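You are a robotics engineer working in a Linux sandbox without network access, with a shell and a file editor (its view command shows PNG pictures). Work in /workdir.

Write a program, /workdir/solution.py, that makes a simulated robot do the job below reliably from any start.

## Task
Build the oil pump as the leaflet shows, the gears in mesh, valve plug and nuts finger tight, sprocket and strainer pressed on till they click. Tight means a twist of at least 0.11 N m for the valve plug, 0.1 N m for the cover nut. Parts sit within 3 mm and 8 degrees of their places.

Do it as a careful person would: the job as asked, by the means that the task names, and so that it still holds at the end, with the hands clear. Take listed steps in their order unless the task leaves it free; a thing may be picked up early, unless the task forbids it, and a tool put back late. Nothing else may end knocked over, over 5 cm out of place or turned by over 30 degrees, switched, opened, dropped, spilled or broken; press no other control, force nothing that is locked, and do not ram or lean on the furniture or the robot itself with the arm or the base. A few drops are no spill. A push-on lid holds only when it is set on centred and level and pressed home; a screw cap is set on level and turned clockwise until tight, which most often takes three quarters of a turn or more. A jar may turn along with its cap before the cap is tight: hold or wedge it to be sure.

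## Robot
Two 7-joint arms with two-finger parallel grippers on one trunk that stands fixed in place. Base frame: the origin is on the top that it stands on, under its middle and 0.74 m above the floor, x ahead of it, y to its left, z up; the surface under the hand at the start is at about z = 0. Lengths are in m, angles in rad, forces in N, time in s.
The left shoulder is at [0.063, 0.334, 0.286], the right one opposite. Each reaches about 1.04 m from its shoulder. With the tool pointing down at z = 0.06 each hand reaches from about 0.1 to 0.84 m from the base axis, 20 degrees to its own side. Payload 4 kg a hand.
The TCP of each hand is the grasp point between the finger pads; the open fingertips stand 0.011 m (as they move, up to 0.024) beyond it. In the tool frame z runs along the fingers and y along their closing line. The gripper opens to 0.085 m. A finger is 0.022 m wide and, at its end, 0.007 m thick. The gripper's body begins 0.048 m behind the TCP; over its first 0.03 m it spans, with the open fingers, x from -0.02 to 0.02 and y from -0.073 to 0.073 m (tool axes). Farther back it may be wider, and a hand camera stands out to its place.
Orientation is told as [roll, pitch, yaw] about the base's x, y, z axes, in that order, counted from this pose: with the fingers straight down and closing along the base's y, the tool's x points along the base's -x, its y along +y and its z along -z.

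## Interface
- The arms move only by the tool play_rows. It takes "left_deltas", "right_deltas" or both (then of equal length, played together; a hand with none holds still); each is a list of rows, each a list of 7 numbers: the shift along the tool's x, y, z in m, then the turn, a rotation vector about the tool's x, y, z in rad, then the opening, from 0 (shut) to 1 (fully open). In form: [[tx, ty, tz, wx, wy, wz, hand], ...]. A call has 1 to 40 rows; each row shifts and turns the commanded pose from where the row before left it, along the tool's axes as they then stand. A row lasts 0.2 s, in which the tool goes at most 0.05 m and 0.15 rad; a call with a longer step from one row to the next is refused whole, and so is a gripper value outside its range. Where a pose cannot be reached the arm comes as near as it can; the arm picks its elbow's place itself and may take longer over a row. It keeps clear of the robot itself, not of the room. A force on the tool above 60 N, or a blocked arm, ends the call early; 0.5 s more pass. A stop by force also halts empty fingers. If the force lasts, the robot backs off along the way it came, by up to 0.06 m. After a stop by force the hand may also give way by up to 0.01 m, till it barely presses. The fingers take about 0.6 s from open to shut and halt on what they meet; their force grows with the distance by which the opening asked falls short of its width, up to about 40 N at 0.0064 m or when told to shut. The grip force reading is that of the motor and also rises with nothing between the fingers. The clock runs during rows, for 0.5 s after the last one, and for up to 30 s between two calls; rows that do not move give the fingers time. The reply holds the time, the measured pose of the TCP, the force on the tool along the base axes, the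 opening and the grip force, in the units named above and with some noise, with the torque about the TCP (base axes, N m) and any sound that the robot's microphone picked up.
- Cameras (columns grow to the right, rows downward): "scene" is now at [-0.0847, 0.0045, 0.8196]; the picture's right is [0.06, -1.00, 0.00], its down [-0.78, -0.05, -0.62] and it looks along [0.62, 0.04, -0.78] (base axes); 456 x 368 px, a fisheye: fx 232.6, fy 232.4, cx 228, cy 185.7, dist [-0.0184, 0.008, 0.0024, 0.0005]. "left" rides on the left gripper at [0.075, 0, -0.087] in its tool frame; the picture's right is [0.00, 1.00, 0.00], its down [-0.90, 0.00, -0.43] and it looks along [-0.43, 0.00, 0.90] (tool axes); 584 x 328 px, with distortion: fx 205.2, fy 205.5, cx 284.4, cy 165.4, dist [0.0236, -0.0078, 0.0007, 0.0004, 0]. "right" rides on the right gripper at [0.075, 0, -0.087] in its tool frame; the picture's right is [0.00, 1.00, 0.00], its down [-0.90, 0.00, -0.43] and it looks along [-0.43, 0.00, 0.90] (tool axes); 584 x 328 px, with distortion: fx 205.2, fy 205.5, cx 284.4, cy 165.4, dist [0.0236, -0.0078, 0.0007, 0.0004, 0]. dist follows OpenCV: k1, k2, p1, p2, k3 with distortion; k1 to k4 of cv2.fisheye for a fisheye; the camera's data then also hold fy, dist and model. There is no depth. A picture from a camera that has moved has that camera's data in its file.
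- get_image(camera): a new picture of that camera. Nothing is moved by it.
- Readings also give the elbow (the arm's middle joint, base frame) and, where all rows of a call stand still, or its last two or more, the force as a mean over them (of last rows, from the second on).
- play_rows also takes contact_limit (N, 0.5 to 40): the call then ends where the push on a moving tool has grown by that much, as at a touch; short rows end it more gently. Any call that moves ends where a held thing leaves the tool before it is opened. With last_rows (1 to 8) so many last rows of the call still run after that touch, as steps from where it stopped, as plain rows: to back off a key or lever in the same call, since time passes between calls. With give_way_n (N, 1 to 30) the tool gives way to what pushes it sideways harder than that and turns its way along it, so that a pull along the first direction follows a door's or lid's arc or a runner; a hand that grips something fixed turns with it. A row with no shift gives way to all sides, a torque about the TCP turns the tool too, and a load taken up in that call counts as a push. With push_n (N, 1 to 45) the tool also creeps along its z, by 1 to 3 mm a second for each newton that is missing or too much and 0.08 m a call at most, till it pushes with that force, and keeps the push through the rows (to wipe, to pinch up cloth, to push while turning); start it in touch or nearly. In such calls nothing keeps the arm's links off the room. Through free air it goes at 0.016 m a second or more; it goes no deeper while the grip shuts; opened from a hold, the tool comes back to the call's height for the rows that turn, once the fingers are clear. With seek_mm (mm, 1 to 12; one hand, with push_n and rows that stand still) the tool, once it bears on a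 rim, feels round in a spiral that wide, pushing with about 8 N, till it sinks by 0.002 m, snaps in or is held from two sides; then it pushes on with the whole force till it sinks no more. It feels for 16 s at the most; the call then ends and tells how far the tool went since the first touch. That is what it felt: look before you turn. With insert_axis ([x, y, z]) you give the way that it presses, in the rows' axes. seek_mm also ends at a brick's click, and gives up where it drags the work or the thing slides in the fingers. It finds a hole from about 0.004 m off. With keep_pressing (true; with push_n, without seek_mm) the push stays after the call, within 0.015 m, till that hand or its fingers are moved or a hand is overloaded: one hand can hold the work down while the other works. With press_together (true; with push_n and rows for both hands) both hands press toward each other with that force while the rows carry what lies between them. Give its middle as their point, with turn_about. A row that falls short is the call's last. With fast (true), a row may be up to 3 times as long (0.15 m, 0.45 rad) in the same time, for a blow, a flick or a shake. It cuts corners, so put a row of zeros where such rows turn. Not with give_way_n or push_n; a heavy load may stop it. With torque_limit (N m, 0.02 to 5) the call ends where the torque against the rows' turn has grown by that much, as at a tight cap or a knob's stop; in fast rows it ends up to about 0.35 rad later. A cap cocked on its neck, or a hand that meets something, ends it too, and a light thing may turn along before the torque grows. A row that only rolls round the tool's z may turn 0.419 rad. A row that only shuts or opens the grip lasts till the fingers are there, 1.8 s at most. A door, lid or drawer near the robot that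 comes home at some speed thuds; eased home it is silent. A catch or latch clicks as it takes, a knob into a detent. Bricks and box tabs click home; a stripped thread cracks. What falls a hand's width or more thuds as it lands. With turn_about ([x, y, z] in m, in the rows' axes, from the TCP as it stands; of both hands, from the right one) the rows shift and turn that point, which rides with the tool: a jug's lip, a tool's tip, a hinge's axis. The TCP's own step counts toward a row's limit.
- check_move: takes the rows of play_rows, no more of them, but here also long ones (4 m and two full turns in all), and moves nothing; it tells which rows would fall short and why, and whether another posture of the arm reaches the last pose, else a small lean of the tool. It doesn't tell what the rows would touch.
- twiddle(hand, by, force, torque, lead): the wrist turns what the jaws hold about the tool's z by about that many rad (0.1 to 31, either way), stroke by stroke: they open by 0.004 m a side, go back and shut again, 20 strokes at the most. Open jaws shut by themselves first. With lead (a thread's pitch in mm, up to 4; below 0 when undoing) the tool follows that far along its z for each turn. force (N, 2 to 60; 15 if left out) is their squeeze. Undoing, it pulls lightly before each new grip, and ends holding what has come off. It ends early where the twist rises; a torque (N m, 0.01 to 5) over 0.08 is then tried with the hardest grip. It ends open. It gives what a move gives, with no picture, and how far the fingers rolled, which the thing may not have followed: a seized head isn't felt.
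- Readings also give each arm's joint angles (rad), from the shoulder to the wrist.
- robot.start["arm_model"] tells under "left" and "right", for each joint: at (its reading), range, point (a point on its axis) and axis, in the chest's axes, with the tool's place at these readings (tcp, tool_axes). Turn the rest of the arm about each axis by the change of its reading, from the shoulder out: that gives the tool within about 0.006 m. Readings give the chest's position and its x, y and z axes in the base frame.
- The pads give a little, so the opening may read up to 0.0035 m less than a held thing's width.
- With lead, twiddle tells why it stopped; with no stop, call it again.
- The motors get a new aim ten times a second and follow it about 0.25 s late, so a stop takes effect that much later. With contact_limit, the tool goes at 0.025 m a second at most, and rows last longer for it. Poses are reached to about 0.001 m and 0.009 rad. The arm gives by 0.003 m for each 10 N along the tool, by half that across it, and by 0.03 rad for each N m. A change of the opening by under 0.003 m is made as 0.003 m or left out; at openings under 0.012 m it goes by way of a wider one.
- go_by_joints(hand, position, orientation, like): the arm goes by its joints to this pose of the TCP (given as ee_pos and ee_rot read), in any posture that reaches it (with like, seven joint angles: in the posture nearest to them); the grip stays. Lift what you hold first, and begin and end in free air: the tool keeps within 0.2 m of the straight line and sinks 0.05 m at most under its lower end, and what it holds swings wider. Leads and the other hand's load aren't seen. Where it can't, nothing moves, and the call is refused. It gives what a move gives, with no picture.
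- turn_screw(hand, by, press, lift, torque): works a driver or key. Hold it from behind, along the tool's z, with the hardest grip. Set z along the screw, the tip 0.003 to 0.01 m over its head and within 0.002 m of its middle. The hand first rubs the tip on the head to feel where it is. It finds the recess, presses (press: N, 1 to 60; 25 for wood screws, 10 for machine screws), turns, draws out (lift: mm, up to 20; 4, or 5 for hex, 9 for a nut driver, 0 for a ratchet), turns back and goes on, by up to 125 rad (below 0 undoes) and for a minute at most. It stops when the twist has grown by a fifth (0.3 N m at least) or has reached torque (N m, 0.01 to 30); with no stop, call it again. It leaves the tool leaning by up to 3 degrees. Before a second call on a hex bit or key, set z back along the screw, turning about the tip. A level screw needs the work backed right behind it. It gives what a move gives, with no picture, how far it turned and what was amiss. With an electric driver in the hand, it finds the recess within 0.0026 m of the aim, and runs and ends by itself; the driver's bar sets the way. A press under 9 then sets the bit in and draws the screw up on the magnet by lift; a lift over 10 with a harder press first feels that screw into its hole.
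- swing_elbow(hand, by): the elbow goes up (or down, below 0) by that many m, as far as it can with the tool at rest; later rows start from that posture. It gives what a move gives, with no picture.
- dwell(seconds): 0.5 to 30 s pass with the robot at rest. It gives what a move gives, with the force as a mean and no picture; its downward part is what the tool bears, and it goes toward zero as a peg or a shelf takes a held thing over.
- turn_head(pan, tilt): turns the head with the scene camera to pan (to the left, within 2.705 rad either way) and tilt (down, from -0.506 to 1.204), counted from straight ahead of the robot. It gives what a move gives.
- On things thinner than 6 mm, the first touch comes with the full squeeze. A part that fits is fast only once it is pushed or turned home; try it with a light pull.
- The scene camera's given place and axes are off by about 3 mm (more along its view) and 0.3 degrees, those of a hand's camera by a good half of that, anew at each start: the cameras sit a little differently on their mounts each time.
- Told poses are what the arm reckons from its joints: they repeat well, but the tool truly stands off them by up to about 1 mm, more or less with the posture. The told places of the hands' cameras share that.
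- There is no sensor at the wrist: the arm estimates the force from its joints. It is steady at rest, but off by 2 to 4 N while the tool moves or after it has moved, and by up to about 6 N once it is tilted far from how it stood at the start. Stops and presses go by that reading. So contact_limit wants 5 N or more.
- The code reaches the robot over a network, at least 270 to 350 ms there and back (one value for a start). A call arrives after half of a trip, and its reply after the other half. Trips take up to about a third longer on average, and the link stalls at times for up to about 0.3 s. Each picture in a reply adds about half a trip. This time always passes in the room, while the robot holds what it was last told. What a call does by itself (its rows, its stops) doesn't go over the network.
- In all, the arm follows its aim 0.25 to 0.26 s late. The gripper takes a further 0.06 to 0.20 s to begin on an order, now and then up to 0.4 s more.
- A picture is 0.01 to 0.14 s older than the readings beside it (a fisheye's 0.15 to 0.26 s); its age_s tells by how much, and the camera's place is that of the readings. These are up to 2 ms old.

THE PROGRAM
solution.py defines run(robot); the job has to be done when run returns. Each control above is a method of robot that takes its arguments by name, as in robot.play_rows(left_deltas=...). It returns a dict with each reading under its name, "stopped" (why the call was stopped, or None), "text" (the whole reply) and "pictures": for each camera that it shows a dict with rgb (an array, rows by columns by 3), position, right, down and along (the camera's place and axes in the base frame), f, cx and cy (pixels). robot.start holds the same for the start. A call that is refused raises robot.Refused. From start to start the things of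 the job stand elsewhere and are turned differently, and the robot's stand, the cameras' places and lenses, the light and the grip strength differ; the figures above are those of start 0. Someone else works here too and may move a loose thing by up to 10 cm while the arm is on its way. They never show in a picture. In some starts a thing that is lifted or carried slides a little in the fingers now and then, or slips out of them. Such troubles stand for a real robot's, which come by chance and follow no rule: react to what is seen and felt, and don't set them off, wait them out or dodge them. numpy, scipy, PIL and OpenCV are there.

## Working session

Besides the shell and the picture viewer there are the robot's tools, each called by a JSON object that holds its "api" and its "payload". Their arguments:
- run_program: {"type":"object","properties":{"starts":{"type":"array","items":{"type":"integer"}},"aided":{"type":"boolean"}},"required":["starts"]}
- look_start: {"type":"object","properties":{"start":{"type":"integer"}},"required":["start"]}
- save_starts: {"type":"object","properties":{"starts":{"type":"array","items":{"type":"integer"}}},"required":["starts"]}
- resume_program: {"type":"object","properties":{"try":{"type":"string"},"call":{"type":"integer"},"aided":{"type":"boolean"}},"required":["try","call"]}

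Start 0 reads:
clock: 0.0
left_ee_pos: [0.4586, -0.0349, 0.3752]
left_ee_rot: [0.0, 0.0, 0.0]
left_wrist_force: [0.0, 0.0, 0.0]
left_wrist_torque: [0.0, 0.0, 0.0]
left_finger_gap: 0.0853
left_grasp_force: 0.0
left_joint angles: [0.653, 0.586, -0.201, 0.841, 0.112, 1.721, 2.337]
left_elbow: [0.2483, 0.1931, 0.6369]
right_ee_pos: [0.4109, -0.4405, 0.273]
right_ee_rot: [0.0, 0.002, -0.002]
right_wrist_force: [0.0, 0.0, 0.0]
right_wrist_torque: [0.0, 0.0, 0.0]
right_finger_gap: 0.0853
right_grasp_force: 0.2
right_joint angles: [0.719, 0.436, 1.456, 1.799, -0.447, 1.316, -2.299]
right_elbow: [0.2049, -0.217, 0.665]
chest position: [0.0, -0.0001, 0.2859]
chest axes: [[1.0, 0.0, 0.0], [0.0, 1.0, 0.0], [0.0, 0.0, 1.0]]
head pan, tilt: [0.059, 0.902]
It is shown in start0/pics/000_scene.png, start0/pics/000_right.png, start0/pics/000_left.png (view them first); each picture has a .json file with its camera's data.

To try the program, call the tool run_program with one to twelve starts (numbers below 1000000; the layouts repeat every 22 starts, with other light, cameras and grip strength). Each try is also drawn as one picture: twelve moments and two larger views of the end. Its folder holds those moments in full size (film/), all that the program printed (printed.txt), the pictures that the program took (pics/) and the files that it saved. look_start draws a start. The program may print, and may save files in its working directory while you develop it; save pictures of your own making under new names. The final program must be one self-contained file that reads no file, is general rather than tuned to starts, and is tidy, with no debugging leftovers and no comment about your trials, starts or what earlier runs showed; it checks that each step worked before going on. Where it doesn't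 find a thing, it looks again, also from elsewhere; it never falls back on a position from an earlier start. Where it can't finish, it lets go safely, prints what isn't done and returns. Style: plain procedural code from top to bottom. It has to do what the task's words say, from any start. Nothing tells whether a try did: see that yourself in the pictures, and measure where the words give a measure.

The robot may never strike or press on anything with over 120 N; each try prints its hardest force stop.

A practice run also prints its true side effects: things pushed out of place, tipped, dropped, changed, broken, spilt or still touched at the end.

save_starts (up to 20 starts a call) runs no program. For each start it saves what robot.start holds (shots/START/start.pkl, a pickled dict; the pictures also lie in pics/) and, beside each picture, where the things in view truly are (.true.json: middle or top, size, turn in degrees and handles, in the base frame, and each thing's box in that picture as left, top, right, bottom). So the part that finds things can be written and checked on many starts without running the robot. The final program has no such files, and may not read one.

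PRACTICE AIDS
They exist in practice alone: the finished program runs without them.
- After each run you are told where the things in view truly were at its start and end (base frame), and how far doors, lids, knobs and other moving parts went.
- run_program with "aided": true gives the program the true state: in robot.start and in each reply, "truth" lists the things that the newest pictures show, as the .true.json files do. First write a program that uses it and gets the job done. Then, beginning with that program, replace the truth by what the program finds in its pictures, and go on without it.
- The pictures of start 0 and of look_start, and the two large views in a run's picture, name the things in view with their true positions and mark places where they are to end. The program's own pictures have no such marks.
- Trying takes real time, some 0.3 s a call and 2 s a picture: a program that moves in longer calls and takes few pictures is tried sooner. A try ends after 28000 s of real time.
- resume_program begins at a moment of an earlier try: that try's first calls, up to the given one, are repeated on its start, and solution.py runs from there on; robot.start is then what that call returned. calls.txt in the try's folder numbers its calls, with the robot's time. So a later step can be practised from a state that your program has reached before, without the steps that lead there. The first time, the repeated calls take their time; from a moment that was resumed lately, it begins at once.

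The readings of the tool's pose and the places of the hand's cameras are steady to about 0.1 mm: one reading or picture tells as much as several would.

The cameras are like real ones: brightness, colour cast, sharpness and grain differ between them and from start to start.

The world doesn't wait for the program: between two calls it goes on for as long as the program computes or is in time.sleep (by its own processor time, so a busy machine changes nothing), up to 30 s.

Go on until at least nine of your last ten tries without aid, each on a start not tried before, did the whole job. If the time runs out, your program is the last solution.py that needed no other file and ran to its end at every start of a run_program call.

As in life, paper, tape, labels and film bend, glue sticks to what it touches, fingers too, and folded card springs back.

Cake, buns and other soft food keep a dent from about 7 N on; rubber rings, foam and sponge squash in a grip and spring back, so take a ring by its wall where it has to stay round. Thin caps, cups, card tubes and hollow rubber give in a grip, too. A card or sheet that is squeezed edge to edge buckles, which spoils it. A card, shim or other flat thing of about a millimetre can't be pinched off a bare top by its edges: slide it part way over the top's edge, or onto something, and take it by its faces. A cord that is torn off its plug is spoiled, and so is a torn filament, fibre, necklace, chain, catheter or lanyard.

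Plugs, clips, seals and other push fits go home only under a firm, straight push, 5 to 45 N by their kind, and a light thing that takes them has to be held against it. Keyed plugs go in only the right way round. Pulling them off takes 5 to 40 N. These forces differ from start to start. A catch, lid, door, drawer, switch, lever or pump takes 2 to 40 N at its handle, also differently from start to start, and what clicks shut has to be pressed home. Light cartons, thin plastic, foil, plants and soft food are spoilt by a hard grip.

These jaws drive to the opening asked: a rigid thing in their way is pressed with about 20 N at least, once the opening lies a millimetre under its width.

```bash
cd /workdir; ls -laR . | head -100; nproc; free -g; python3 -c "import cv2, scipy, numpy; print(cv2.__version__, scipy.__version__, numpy.__version__)"; pip list 2>/dev/null
```

```text
.:
total 16
drwxr-xr-x  4 agent agent 4096 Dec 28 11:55 .
drwxr-xr-x 22 root  root  4096 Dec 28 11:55 ..
drwxr-xr-x  2 agent agent 4096 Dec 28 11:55 pics
drwxr-xr-x  3 agent agent 4096 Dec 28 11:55 start0

./pics:
total 8
drwxr-xr-x 2 agent agent 4096 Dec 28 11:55 .
drwxr-xr-x 4 agent agent 4096 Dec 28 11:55 ..

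./start0:
total 12
drwxr-xr-x 3 agent agent 4096 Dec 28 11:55 .
drwxr-xr-x 4 agent agent 4096 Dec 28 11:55 ..
drwxr-xr-x 2 agent agent 4096 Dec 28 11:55 pics

./start0/pics:
total 816
drwxr-xr-x 2 agent agent   4096 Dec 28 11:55 .
drwxr-xr-x 3 agent agent   4096 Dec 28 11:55 ..
-rw-r--r-- 1 agent agent    275 Jan  1  1970 000_left.json
-rw-r--r-- 1 agent agent 305666 Jan  1  1970 000_left.png
-rw-r--r-- 1 agent agent    276 Jan  1  1970 000_right.json
-rw-r--r-- 1 agent agent 273838 Jan  1  1970 000_right.png
-rw-r--r-- 1 agent agent    274 Jan  1  1970 000_scene.json
-rw-r--r-- 1 agent agent 231483 Jan  1  1970 000_scene.png
2
               total        used        free      shared  buff/cache   available
Mem:               3           0           3           0           0           3
Swap:              0           0           0
4.12.0 1.16.1 2.3.5
```

View /workdir/start0/pics/000_scene.png

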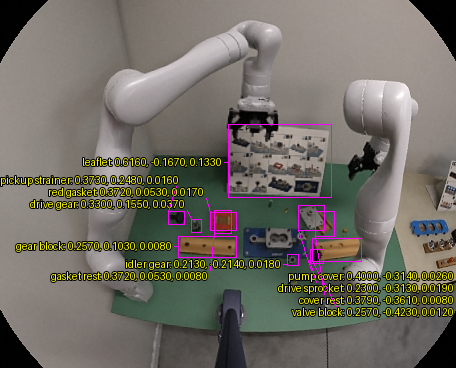

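View /workdir/start0/pics/000_right.png

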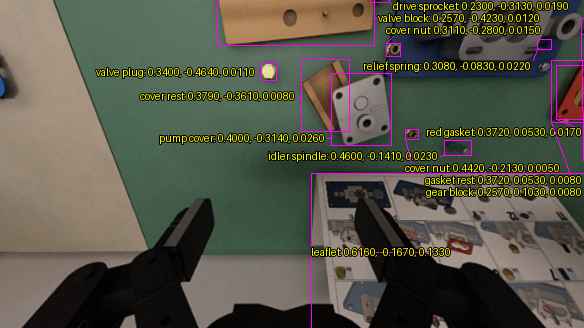

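View /workdir/start0/pics/000_left.png

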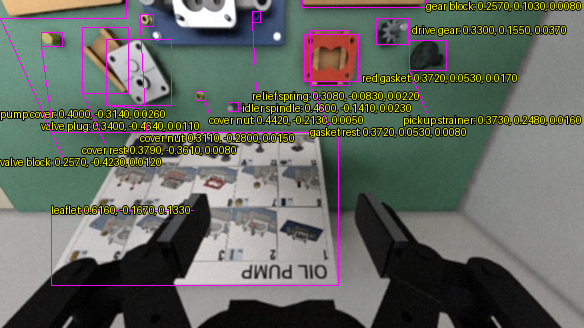

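{"api": "save_starts", "payload": {"starts": [0,1,2,3,4,5,6,7,8,9,10,11,12,13,14,15,16,17,18,19]}}

```text
shots/0: start.pkl, pics/000_scene.true.json, pics/000_right.true.json, pics/000_left.true.json
shots/1: start.pkl, pics/000_scene.true.json, pics/000_right.true.json, pics/000_left.true.json
shots/2: start.pkl, pics/000_scene.true.json, pics/000_right.true.json, pics/000_left.true.json
shots/3: start.pkl, pics/000_scene.true.json, pics/000_right.true.json, pics/000_left.true.json
shots/4: start.pkl, pics/000_scene.true.json, pics/000_right.true.json, pics/000_left.true.json
shots/5: start.pkl, pics/000_scene.true.json, pics/000_right.true.json, pics/000_left.true.json
shots/6: start.pkl, pics/000_scene.true.json, pics/000_right.true.json, pics/000_left.true.json
shots/7: start.pkl, pics/000_scene.true.json, pics/000_right.true.json, pics/000_left.true.json
shots/8: start.pkl, pics/000_scene.true.json, pics/000_right.true.json, pics/000_left.true.json
shots/9: start.pkl, pics/000_scene.true.json, pics/000_right.true.json, pics/000_left.true.json
shots/10: start.pkl, pics/000_scene.true.json, pics/000_right.true.json, pics/000_left.true.json
shots/11: start.pkl, pics/000_scene.true.json, pics/000_right.true.json, pics/000_left.true.json
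shots/12: start.pkl, pics/000_scene.true.json, pics/000_right.true.json, pics/000_left.true.json
shots/13: start.pkl, pics/000_scene.true.json, pics/000_right.true.json, pics/000_left.true.json
shots/14: start.pkl, pics/000_scene.true.json, pics/000_right.true.json, pics/000_left.true.json
shots/15: start.pkl, pics/000_scene.true.json, pics/000_right.true.json, pics/000_left.true.json
shots/16: start.pkl, pics/000_scene.true.json, pics/000_right.true.json, pics/000_left.true.json
shots/17: start.pkl, pics/000_scene.true.json, pics/000_right.true.json, pics/000_left.true.json
shots/18: start.pkl, pics/000_scene.true.json, pics/000_right.true.json, pics/000_left.true.json
shots/19: start.pkl, pics/000_scene.true.json, pics/000_right.true.json, pics/000_left.true.json
```

```bash
cd /workdir; cat start0/pics/*.json; ls -R shots | head -40
```

```text
{"position": [0.3832, -0.0363, 0.4638], "right": [-0.0008, 1.0, -0.0009], "down": [0.9022, 0.001, 0.4313], "along": [0.4313, -0.0005, -0.9022], "f": 205.2, "cx": 284.4, "cy": 165.4, "fy": 205.5, "dist": [0.0236, -0.0078, 0.0007, 0.0004, 0], "model": "radial", "age_s": 0.096}{"position": [0.3366, -0.4406, 0.3602], "right": [0.0013, 1.0, -0.0011], "down": [0.9028, -0.0007, 0.4299], "along": [0.4299, -0.0015, -0.9028], "f": 205.2, "cx": 284.4, "cy": 165.4, "fy": 205.5, "dist": [0.0236, -0.0078, 0.0007, 0.0004, 0], "model": "radial", "age_s": 0.083}{"position": [-0.0847, 0.0045, 0.8196], "right": [0.0595, -0.9982, 0.0], "down": [-0.7835, -0.0467, -0.6196], "along": [0.6185, 0.0369, -0.7849], "f": 232.6, "cx": 228.0, "cy": 185.7, "fy": 232.4, "dist": [-0.0184, 0.008, 0.0024, 0.0005], "model": "fisheye", "age_s": 0.199}shots:
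0
1
10
11
12
13
14
15
16
17
18
19
2
3
4
5
6
7
8
9

shots/0:
pics
start.pkl

shots/0/pics:
000_left.json
000_left.png
000_left.true.json
000_right.json
000_right.png
000_right.true.json
000_scene.json
000_scene.png
000_scene.true.json

shots/1:
pics
start.pkl
```

```bash
cd /workdir; cat shots/0/pics/000_scene.true.json; echo; cat shots/0/pics/000_right.true.json; echo; python3 -c "
import pickle
d=pickle.load(open('shots/0/start.pkl','rb'))
for k,v in d.items():
    if k=='pictures':
        for c,p in v.items(): print(c,{a:(b if a!='rgb' else b.shape) for a,b in p.items()})
    else: print(k,':',v)
"
```

```text
{"time_s": 0.0, "things": [{"name": "idler spindle", "centre": [0.46, -0.141, 0.023], "size": [0.012, 0.012, 0.045], "yaw": -27.0, "tilt": 0, "foot_top_z": [0.0, 0.045]}, {"name": "idler gear", "centre": [0.213, -0.214, 0.018], "size": [0.036, 0.037, 0.024], "yaw": -143.0, "tilt": 23, "foot_top_z": [-0.003, 0.039], "box": [287, 254, 298, 265]}, {"name": "drive gear", "centre": [0.33, 0.155, 0.037], "size": [0.036, 0.037, 0.074], "yaw": -58.0, "tilt": 0, "foot_top_z": [0.0, 0.074], "box": [191, 219, 201, 232]}, {"name": "relief spring", "centre": [0.308, -0.083, 0.022], "size": [0.013, 0.013, 0.024], "yaw": -104.0, "tilt": 0, "foot_top_z": [0.01, 0.034]}, {"name": "red gasket", "centre": [0.372, 0.053, 0.017], "size": [0.098, 0.08, 0.002], "yaw": -90.0, "tilt": 0, "foot_top_z": [0.016, 0.018], "box": [210, 212, 236, 230]}, {"name": "pump cover", "centre": [0.4, -0.314, 0.026], "size": [0.098, 0.08, 0.021], "yaw": -160.0, "tilt": 0, "foot_top_z": [0.016, 0.037], "box": [298, 205, 324, 230]}, {"name": "valve plug", "centre": [0.34, -0.464, 0.011], "size": [0.023, 0.022, 0.021], "yaw": -31.0, "tilt": 0, "foot_top_z": [0.0, 0.021]}, {"name": "cover nut", "centre":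 [0.442, -0.213, 0.005], "size": [0.017, 0.017, 0.01], "yaw": 97.0, "tilt": 0, "foot_top_z": [0.0, 0.01]}, {"name": "cover nut", "centre": [0.311, -0.28, 0.015], "size": [0.017, 0.017, 0.01], "yaw": -165.0, "tilt": 0, "foot_top_z": [0.01, 0.02]}, {"name": "drive sprocket", "centre": [0.23, -0.313, 0.019], "size": [0.05, 0.05, 0.019], "yaw": -107.0, "tilt": 32, "foot_top_z": [-0.006, 0.044], "box": [310, 249, 323, 263]}, {"name": "pickup strainer", "centre": [0.373, 0.248, 0.016], "size": [0.048, 0.047, 0.058], "yaw": -12.0, "tilt": 71, "foot_top_z": [-0.015, 0.048], "box": [168, 211, 184, 224]}, {"name": "cover rest", "centre": [0.379, -0.361, 0.008], "size": [0.066, 0.092, 0.016], "yaw": -57.0, "tilt": 0, "foot_top_z": [0.0, 0.016], "box": [315, 211, 334, 236]}, {"name": "valve block", "centre": [0.257, -0.423, 0.012], "size": [0.21, 0.076, 0.024], "yaw": -85.0, "tilt": 0, "foot_top_z": [0.0, 0.024], "box": [312, 238, 361, 261]}, {"name": "leaflet", "centre": [0.616, -0.167, 0.133], "size": [0.42, 0.193, 0.265], "yaw": -90.0, "tilt": 0, "foot_top_z": [0.0, 0.265], "box": [228, 124, 331, 197]}, {"name": "gasket rest", "centre": [0.372, 0.053, 0.008], "size": [0.066, 0.092, 0.016], "yaw": -90.0, "tilt": 0, "foot_top_z": [0.0, 0.016], "box": [214, 210, 231, 233]}, {"name": "gear block", "centre": [0.257, 0.103, 0.008], "size": [0.21, 0.064, 0.016], "yaw": -90.0, "tilt": 0, "foot_top_z": [0.0, 0.016], "box": [178, 236, 236, 257]}]}
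{"time_s": 0.0, "things": [{"name": "idler spindle", "centre": [0.46, -0.141, 0.023], "size": [0.012, 0.012, 0.045], "yaw": -27.0, "tilt": 0, "foot_top_z": [0.0, 0.045], "box": [444, 140, 471, 155]}, {"name": "idler gear", "centre": [0.213, -0.214, 0.018], "size": [0.036, 0.037, 0.024], "yaw": -143.0, "tilt": 23, "foot_top_z": [-0.003, 0.039]}, {"name": "drive gear", "centre": [0.33, 0.155, 0.037], "size": [0.036, 0.037, 0.074], "yaw": -58.0, "tilt": 0, "foot_top_z": [0.0, 0.074]}, {"name": "relief spring", "centre": [0.308, -0.083, 0.022], "size": [0.013, 0.013, 0.024], "yaw": -104.0, "tilt": 0, "foot_top_z": [0.01, 0.034], "box": [537, 39, 551, 49]}, {"name": "red gasket", "centre": [0.372, 0.053, 0.017], "size": [0.098, 0.08, 0.002], "yaw": -90.0, "tilt": 0, "foot_top_z": [0.016, 0.018], "box": [556, 65, 590, 119]}, {"name": "pump cover", "centre": [0.4, -0.314, 0.026], "size": [0.098, 0.08, 0.021], "yaw": -160.0, "tilt": 0, "foot_top_z": [0.016, 0.037], "box": [331, 73, 391, 145]}, {"name": "valve plug", "centre": [0.34, -0.464, 0.011], "size": [0.023, 0.022, 0.021], "yaw": -31.0, "tilt": 0, "foot_top_z": [0.0, 0.021], "box": [261, 63, 276, 80]}, {"name": "cover nut", "centre": [0.442, -0.213, 0.005], "size": [0.017, 0.017, 0.01], "yaw": 97.0, "tilt": 0, "foot_top_z": [0.0, 0.01], "box": [405, 129, 418, 139]}, {"name": "cover nut", "centre": [0.311, -0.28, 0.015], "size": [0.017, 0.017, 0.01], "yaw": -165.0, "tilt": 0, "foot_top_z": [0.01, 0.02], "box": [386, 43, 400, 56]}, {"name": "drive sprocket", "centre": [0.23, -0.313, 0.019], "size": [0.05, 0.05, 0.019], "yaw": -107.0, "tilt": 32, "foot_top_z": [-0.006, 0.044], "box": [370, -6, 389, 2]}, {"name": "pickup strainer", "centre": [0.373, 0.248, 0.016], "size": [0.048, 0.047, 0.058], "yaw": -12.0, "tilt": 71, "foot_top_z":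 [-0.015, 0.048]}, {"name": "cover rest", "centre": [0.379, -0.361, 0.008], "size": [0.066, 0.092, 0.016], "yaw": -57.0, "tilt": 0, "foot_top_z": [0.0, 0.016], "box": [301, 59, 349, 131]}, {"name": "valve block", "centre": [0.257, -0.423, 0.012], "size": [0.21, 0.076, 0.024], "yaw": -85.0, "tilt": 0, "foot_top_z": [0.0, 0.024], "box": [217, -6, 374, 45]}, {"name": "leaflet", "centre": [0.616, -0.167, 0.133], "size": [0.42, 0.193, 0.265], "yaw": -90.0, "tilt": 0, "foot_top_z": [0.0, 0.265], "box": [311, 173, 591, 337]}, {"name": "gasket rest", "centre": [0.372, 0.053, 0.008], "size": [0.066, 0.092, 0.016], "yaw": -90.0, "tilt": 0, "foot_top_z": [0.0, 0.016], "box": [551, 60, 590, 122]}, {"name": "gear block", "centre": [0.257, 0.103, 0.008], "size": [0.21, 0.064, 0.016], "yaw": -90.0, "tilt": 0, "foot_top_z": [0.0, 0.016], "box": [581, 18, 589, 34]}]}
stopped : None
text : clock: 0.0
left_ee_pos: [0.4586, -0.0349, 0.3752]
left_ee_rot: [0.0, 0.0, 0.0]
left_wrist_force: [0.0, 0.0, 0.0]
left_wrist_torque: [0.0, 0.0, 0.0]
left_finger_gap: 0.0853
left_grasp_force: 0.0
left_joint angles: [0.653, 0.586, -0.201, 0.841, 0.112, 1.721, 2.337]
left_elbow: [0.2483, 0.1931, 0.6369]
right_ee_pos: [0.4109, -0.4405, 0.273]
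right_ee_rot: [0.0, 0.002, -0.002]
right_wrist_force: [0.0, 0.0, 0.0]
right_wrist_torque: [0.0, 0.0, 0.0]
right_finger_gap: 0.0853
right_grasp_force: 0.2
right_joint angles: [0.719, 0.436, 1.456, 1.799, -0.447, 1.316, -2.299]
right_elbow: [0.2049, -0.217, 0.665]
chest position: [0.0, -0.0001, 0.2859]
chest axes: [[1.0, 0.0, 0.0], [0.0, 1.0, 0.0], [0.0, 0.0, 1.0]]
head pan, tilt: [0.059, 0.902]
clock : 0.0
left_ee_pos : [0.4586, -0.0349, 0.3752]
left_ee_rot : [0.0, 0.0, 0.0]
left_wrist_force : [0.0, 0.0, 0.0]
left_wrist_torque : [0.0, 0.0, 0.0]
left_finger_gap : 0.0853
left_grasp_force : 0.0
left_joint angles : [0.653, 0.586, -0.201, 0.841, 0.112, 1.721, 2.337]
left_elbow : [0.2483, 0.1931, 0.6369]
right_ee_pos : [0.4109, -0.4405, 0.273]
right_ee_rot : [0.0, 0.002, -0.002]
right_wrist_force : [0.0, 0.0, 0.0]
right_wrist_torque : [0.0, 0.0, 0.0]
right_finger_gap : 0.0853
right_grasp_force : 0.2
right_joint angles : [0.719, 0.436, 1.456, 1.799, -0.447, 1.316, -2.299]
right_elbow : [0.2049, -0.217, 0.665]
chest position : [0.0, -0.0001, 0.2859]
chest axes : [[1.0, 0.0, 0.0], [0.0, 1.0, 0.0], [0.0, 0.0, 1.0]]
head pan, tilt : [0.059, 0.902]
scene {'position': array([-0.0847,  0.0045,  0.8196]), 'right': array([ 0.0595, -0.9982,  0.    ]), 'down': array([-0.7835, -0.0467, -0.6196]), 'along': array([ 0.6185,  0.0369, -0.7849]), 'f': 232.6, 'cx': 228.0, 'cy': 185.7, 'fy': 232.4, 'dist': array([-0.0184,  0.008 ,  0.0024,  0.0005]), 'model': 'fisheye', 'age_s': 0.199, 'rgb': (368, 456, 3)}
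right {'position': array([ 0.3366, -0.4406,  0.3602]), 'right': array([ 0.0013,  1.    , -0.0011]), 'down': array([ 9.028e-01, -7.000e-04,  4.299e-01]), 'along': array([ 0.4299, -0.0015, -0.9028]), 'f': 205.2, 'cx': 284.4, 'cy': 165.4, 'fy': 205.5, 'dist': array([ 0.0236, -0.0078,  0.0007,  0.0004,  0.    ]), 'model': 'radial', 'age_s': 0.083, 'rgb': (328, 584, 3)}
left {'position': array([ 0.3832, -0.0363,  0.4638]), 'right': array([-8.e-04,  1.e+00, -9.e-04]), 'down': array([0.9022, 0.001 , 0.4313]), 'along': array([ 4.313e-01, -5.000e-04, -9.022e-01]), 'f': 205.2, 'cx': 284.4, 'cy': 165.4, 'fy': 205.5, 'dist': array([ 0.0236, -0.0078,  0.0007,  0.0004,  0.    ]), 'model': 'radial', 'age_s': 0.096, 'rgb': (328, 584, 3)}
arm_model : {'left': {'at': [0.65293, 0.58678, -0.20071, 0.84195, 0.11222, 1.72072, 2.337], 'range': [[-3.05433, 3.05433], [-2.19911, 2.19911], [-3.05433, 3.05433], [0.03491, 2.53073], [-3.05433, 3.05433], [-2.04204, 2.04204], [-3.05433, 3.05433]], 'point': [[0.06, 0.33, -0.1283], [0.0633, 0.3343, 0.0], [0.1597, 0.2686, 0.1752], [0.2476, 0.1935, 0.3511], [0.3859, 0.0408, 0.383], [0.4585, -0.0348, 0.3989], [0.4584, -0.0349, 0.2314]], 'axis': [[0.0, 0.0, -1.0], [0.6075, 0.7943, 0.0], [0.4398, -0.3364, 0.8327], [0.7272, 0.6775, -0.1104], [0.6861, -0.712, 0.1498], [0.72, 0.6939, 0.0004], [0.0005, 0.0, -1.0]], 'slides': [False, False, False, False, False, False, False], 'tcp': [0.4585, -0.0349, 0.0894], 'tool_axes': [[-1.0, -0.0008, -0.0005], [-0.0008, 1.0, 0.0], [0.0005, 0.0, -1.0]]}, 'right': {'at': [0.7196, 0.43563, 1.45491, 1.79909, -0.44715, 1.3158, -2.29877], 'range': [[-3.05433, 3.05433], [-2.19911, 2.19911], [-3.05433, 3.05433], [0.03491, 2.53073], [-3.05433, 3.05433], [-2.04204, 2.04204], [-3.05433, 3.05433]], 'point': [[0.06, -0.33, -0.1283], [0.0635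, -0.334, 0.0], [0.1345, -0.2803, 0.1908], [0.2051, -0.2175, 0.3788], [0.3429, -0.3639, 0.3235], [0.4111, -0.4404, 0.2967], [0.4111, -0.4403, 0.1293]], 'axis': [[0.0, 0.0, 1.0], [-0.6591, 0.7521, 0.0], [-0.3173, -0.2781, -0.9066], [0.6011, 0.6805, -0.4191], [-0.6426, 0.7233, 0.2527], [0.7474, 0.6644, -0.0009], [0.001, 0.0002, 1.0]], 'slides': [False, False, False, False, False, False, False], 'tcp': [0.4109, -0.4403, -0.0128], 'tool_axes': [[-1.0, 0.0014, 0.001], [0.0014, 1.0, -0.0002], [-0.001, -0.0002, -1.0]]}}
```

{"api": "save_starts", "payload": {"starts": [20,21,22,23]}}

```text
shots/20: start.pkl, pics/000_scene.true.json, pics/000_right.true.json, pics/000_left.true.json
shots/21: start.pkl, pics/000_scene.true.json, pics/000_right.true.json, pics/000_left.true.json
shots/22: start.pkl, pics/000_scene.true.json, pics/000_right.true.json, pics/000_left.true.json
shots/23: start.pkl, pics/000_scene.true.json, pics/000_right.true.json, pics/000_left.true.json
```

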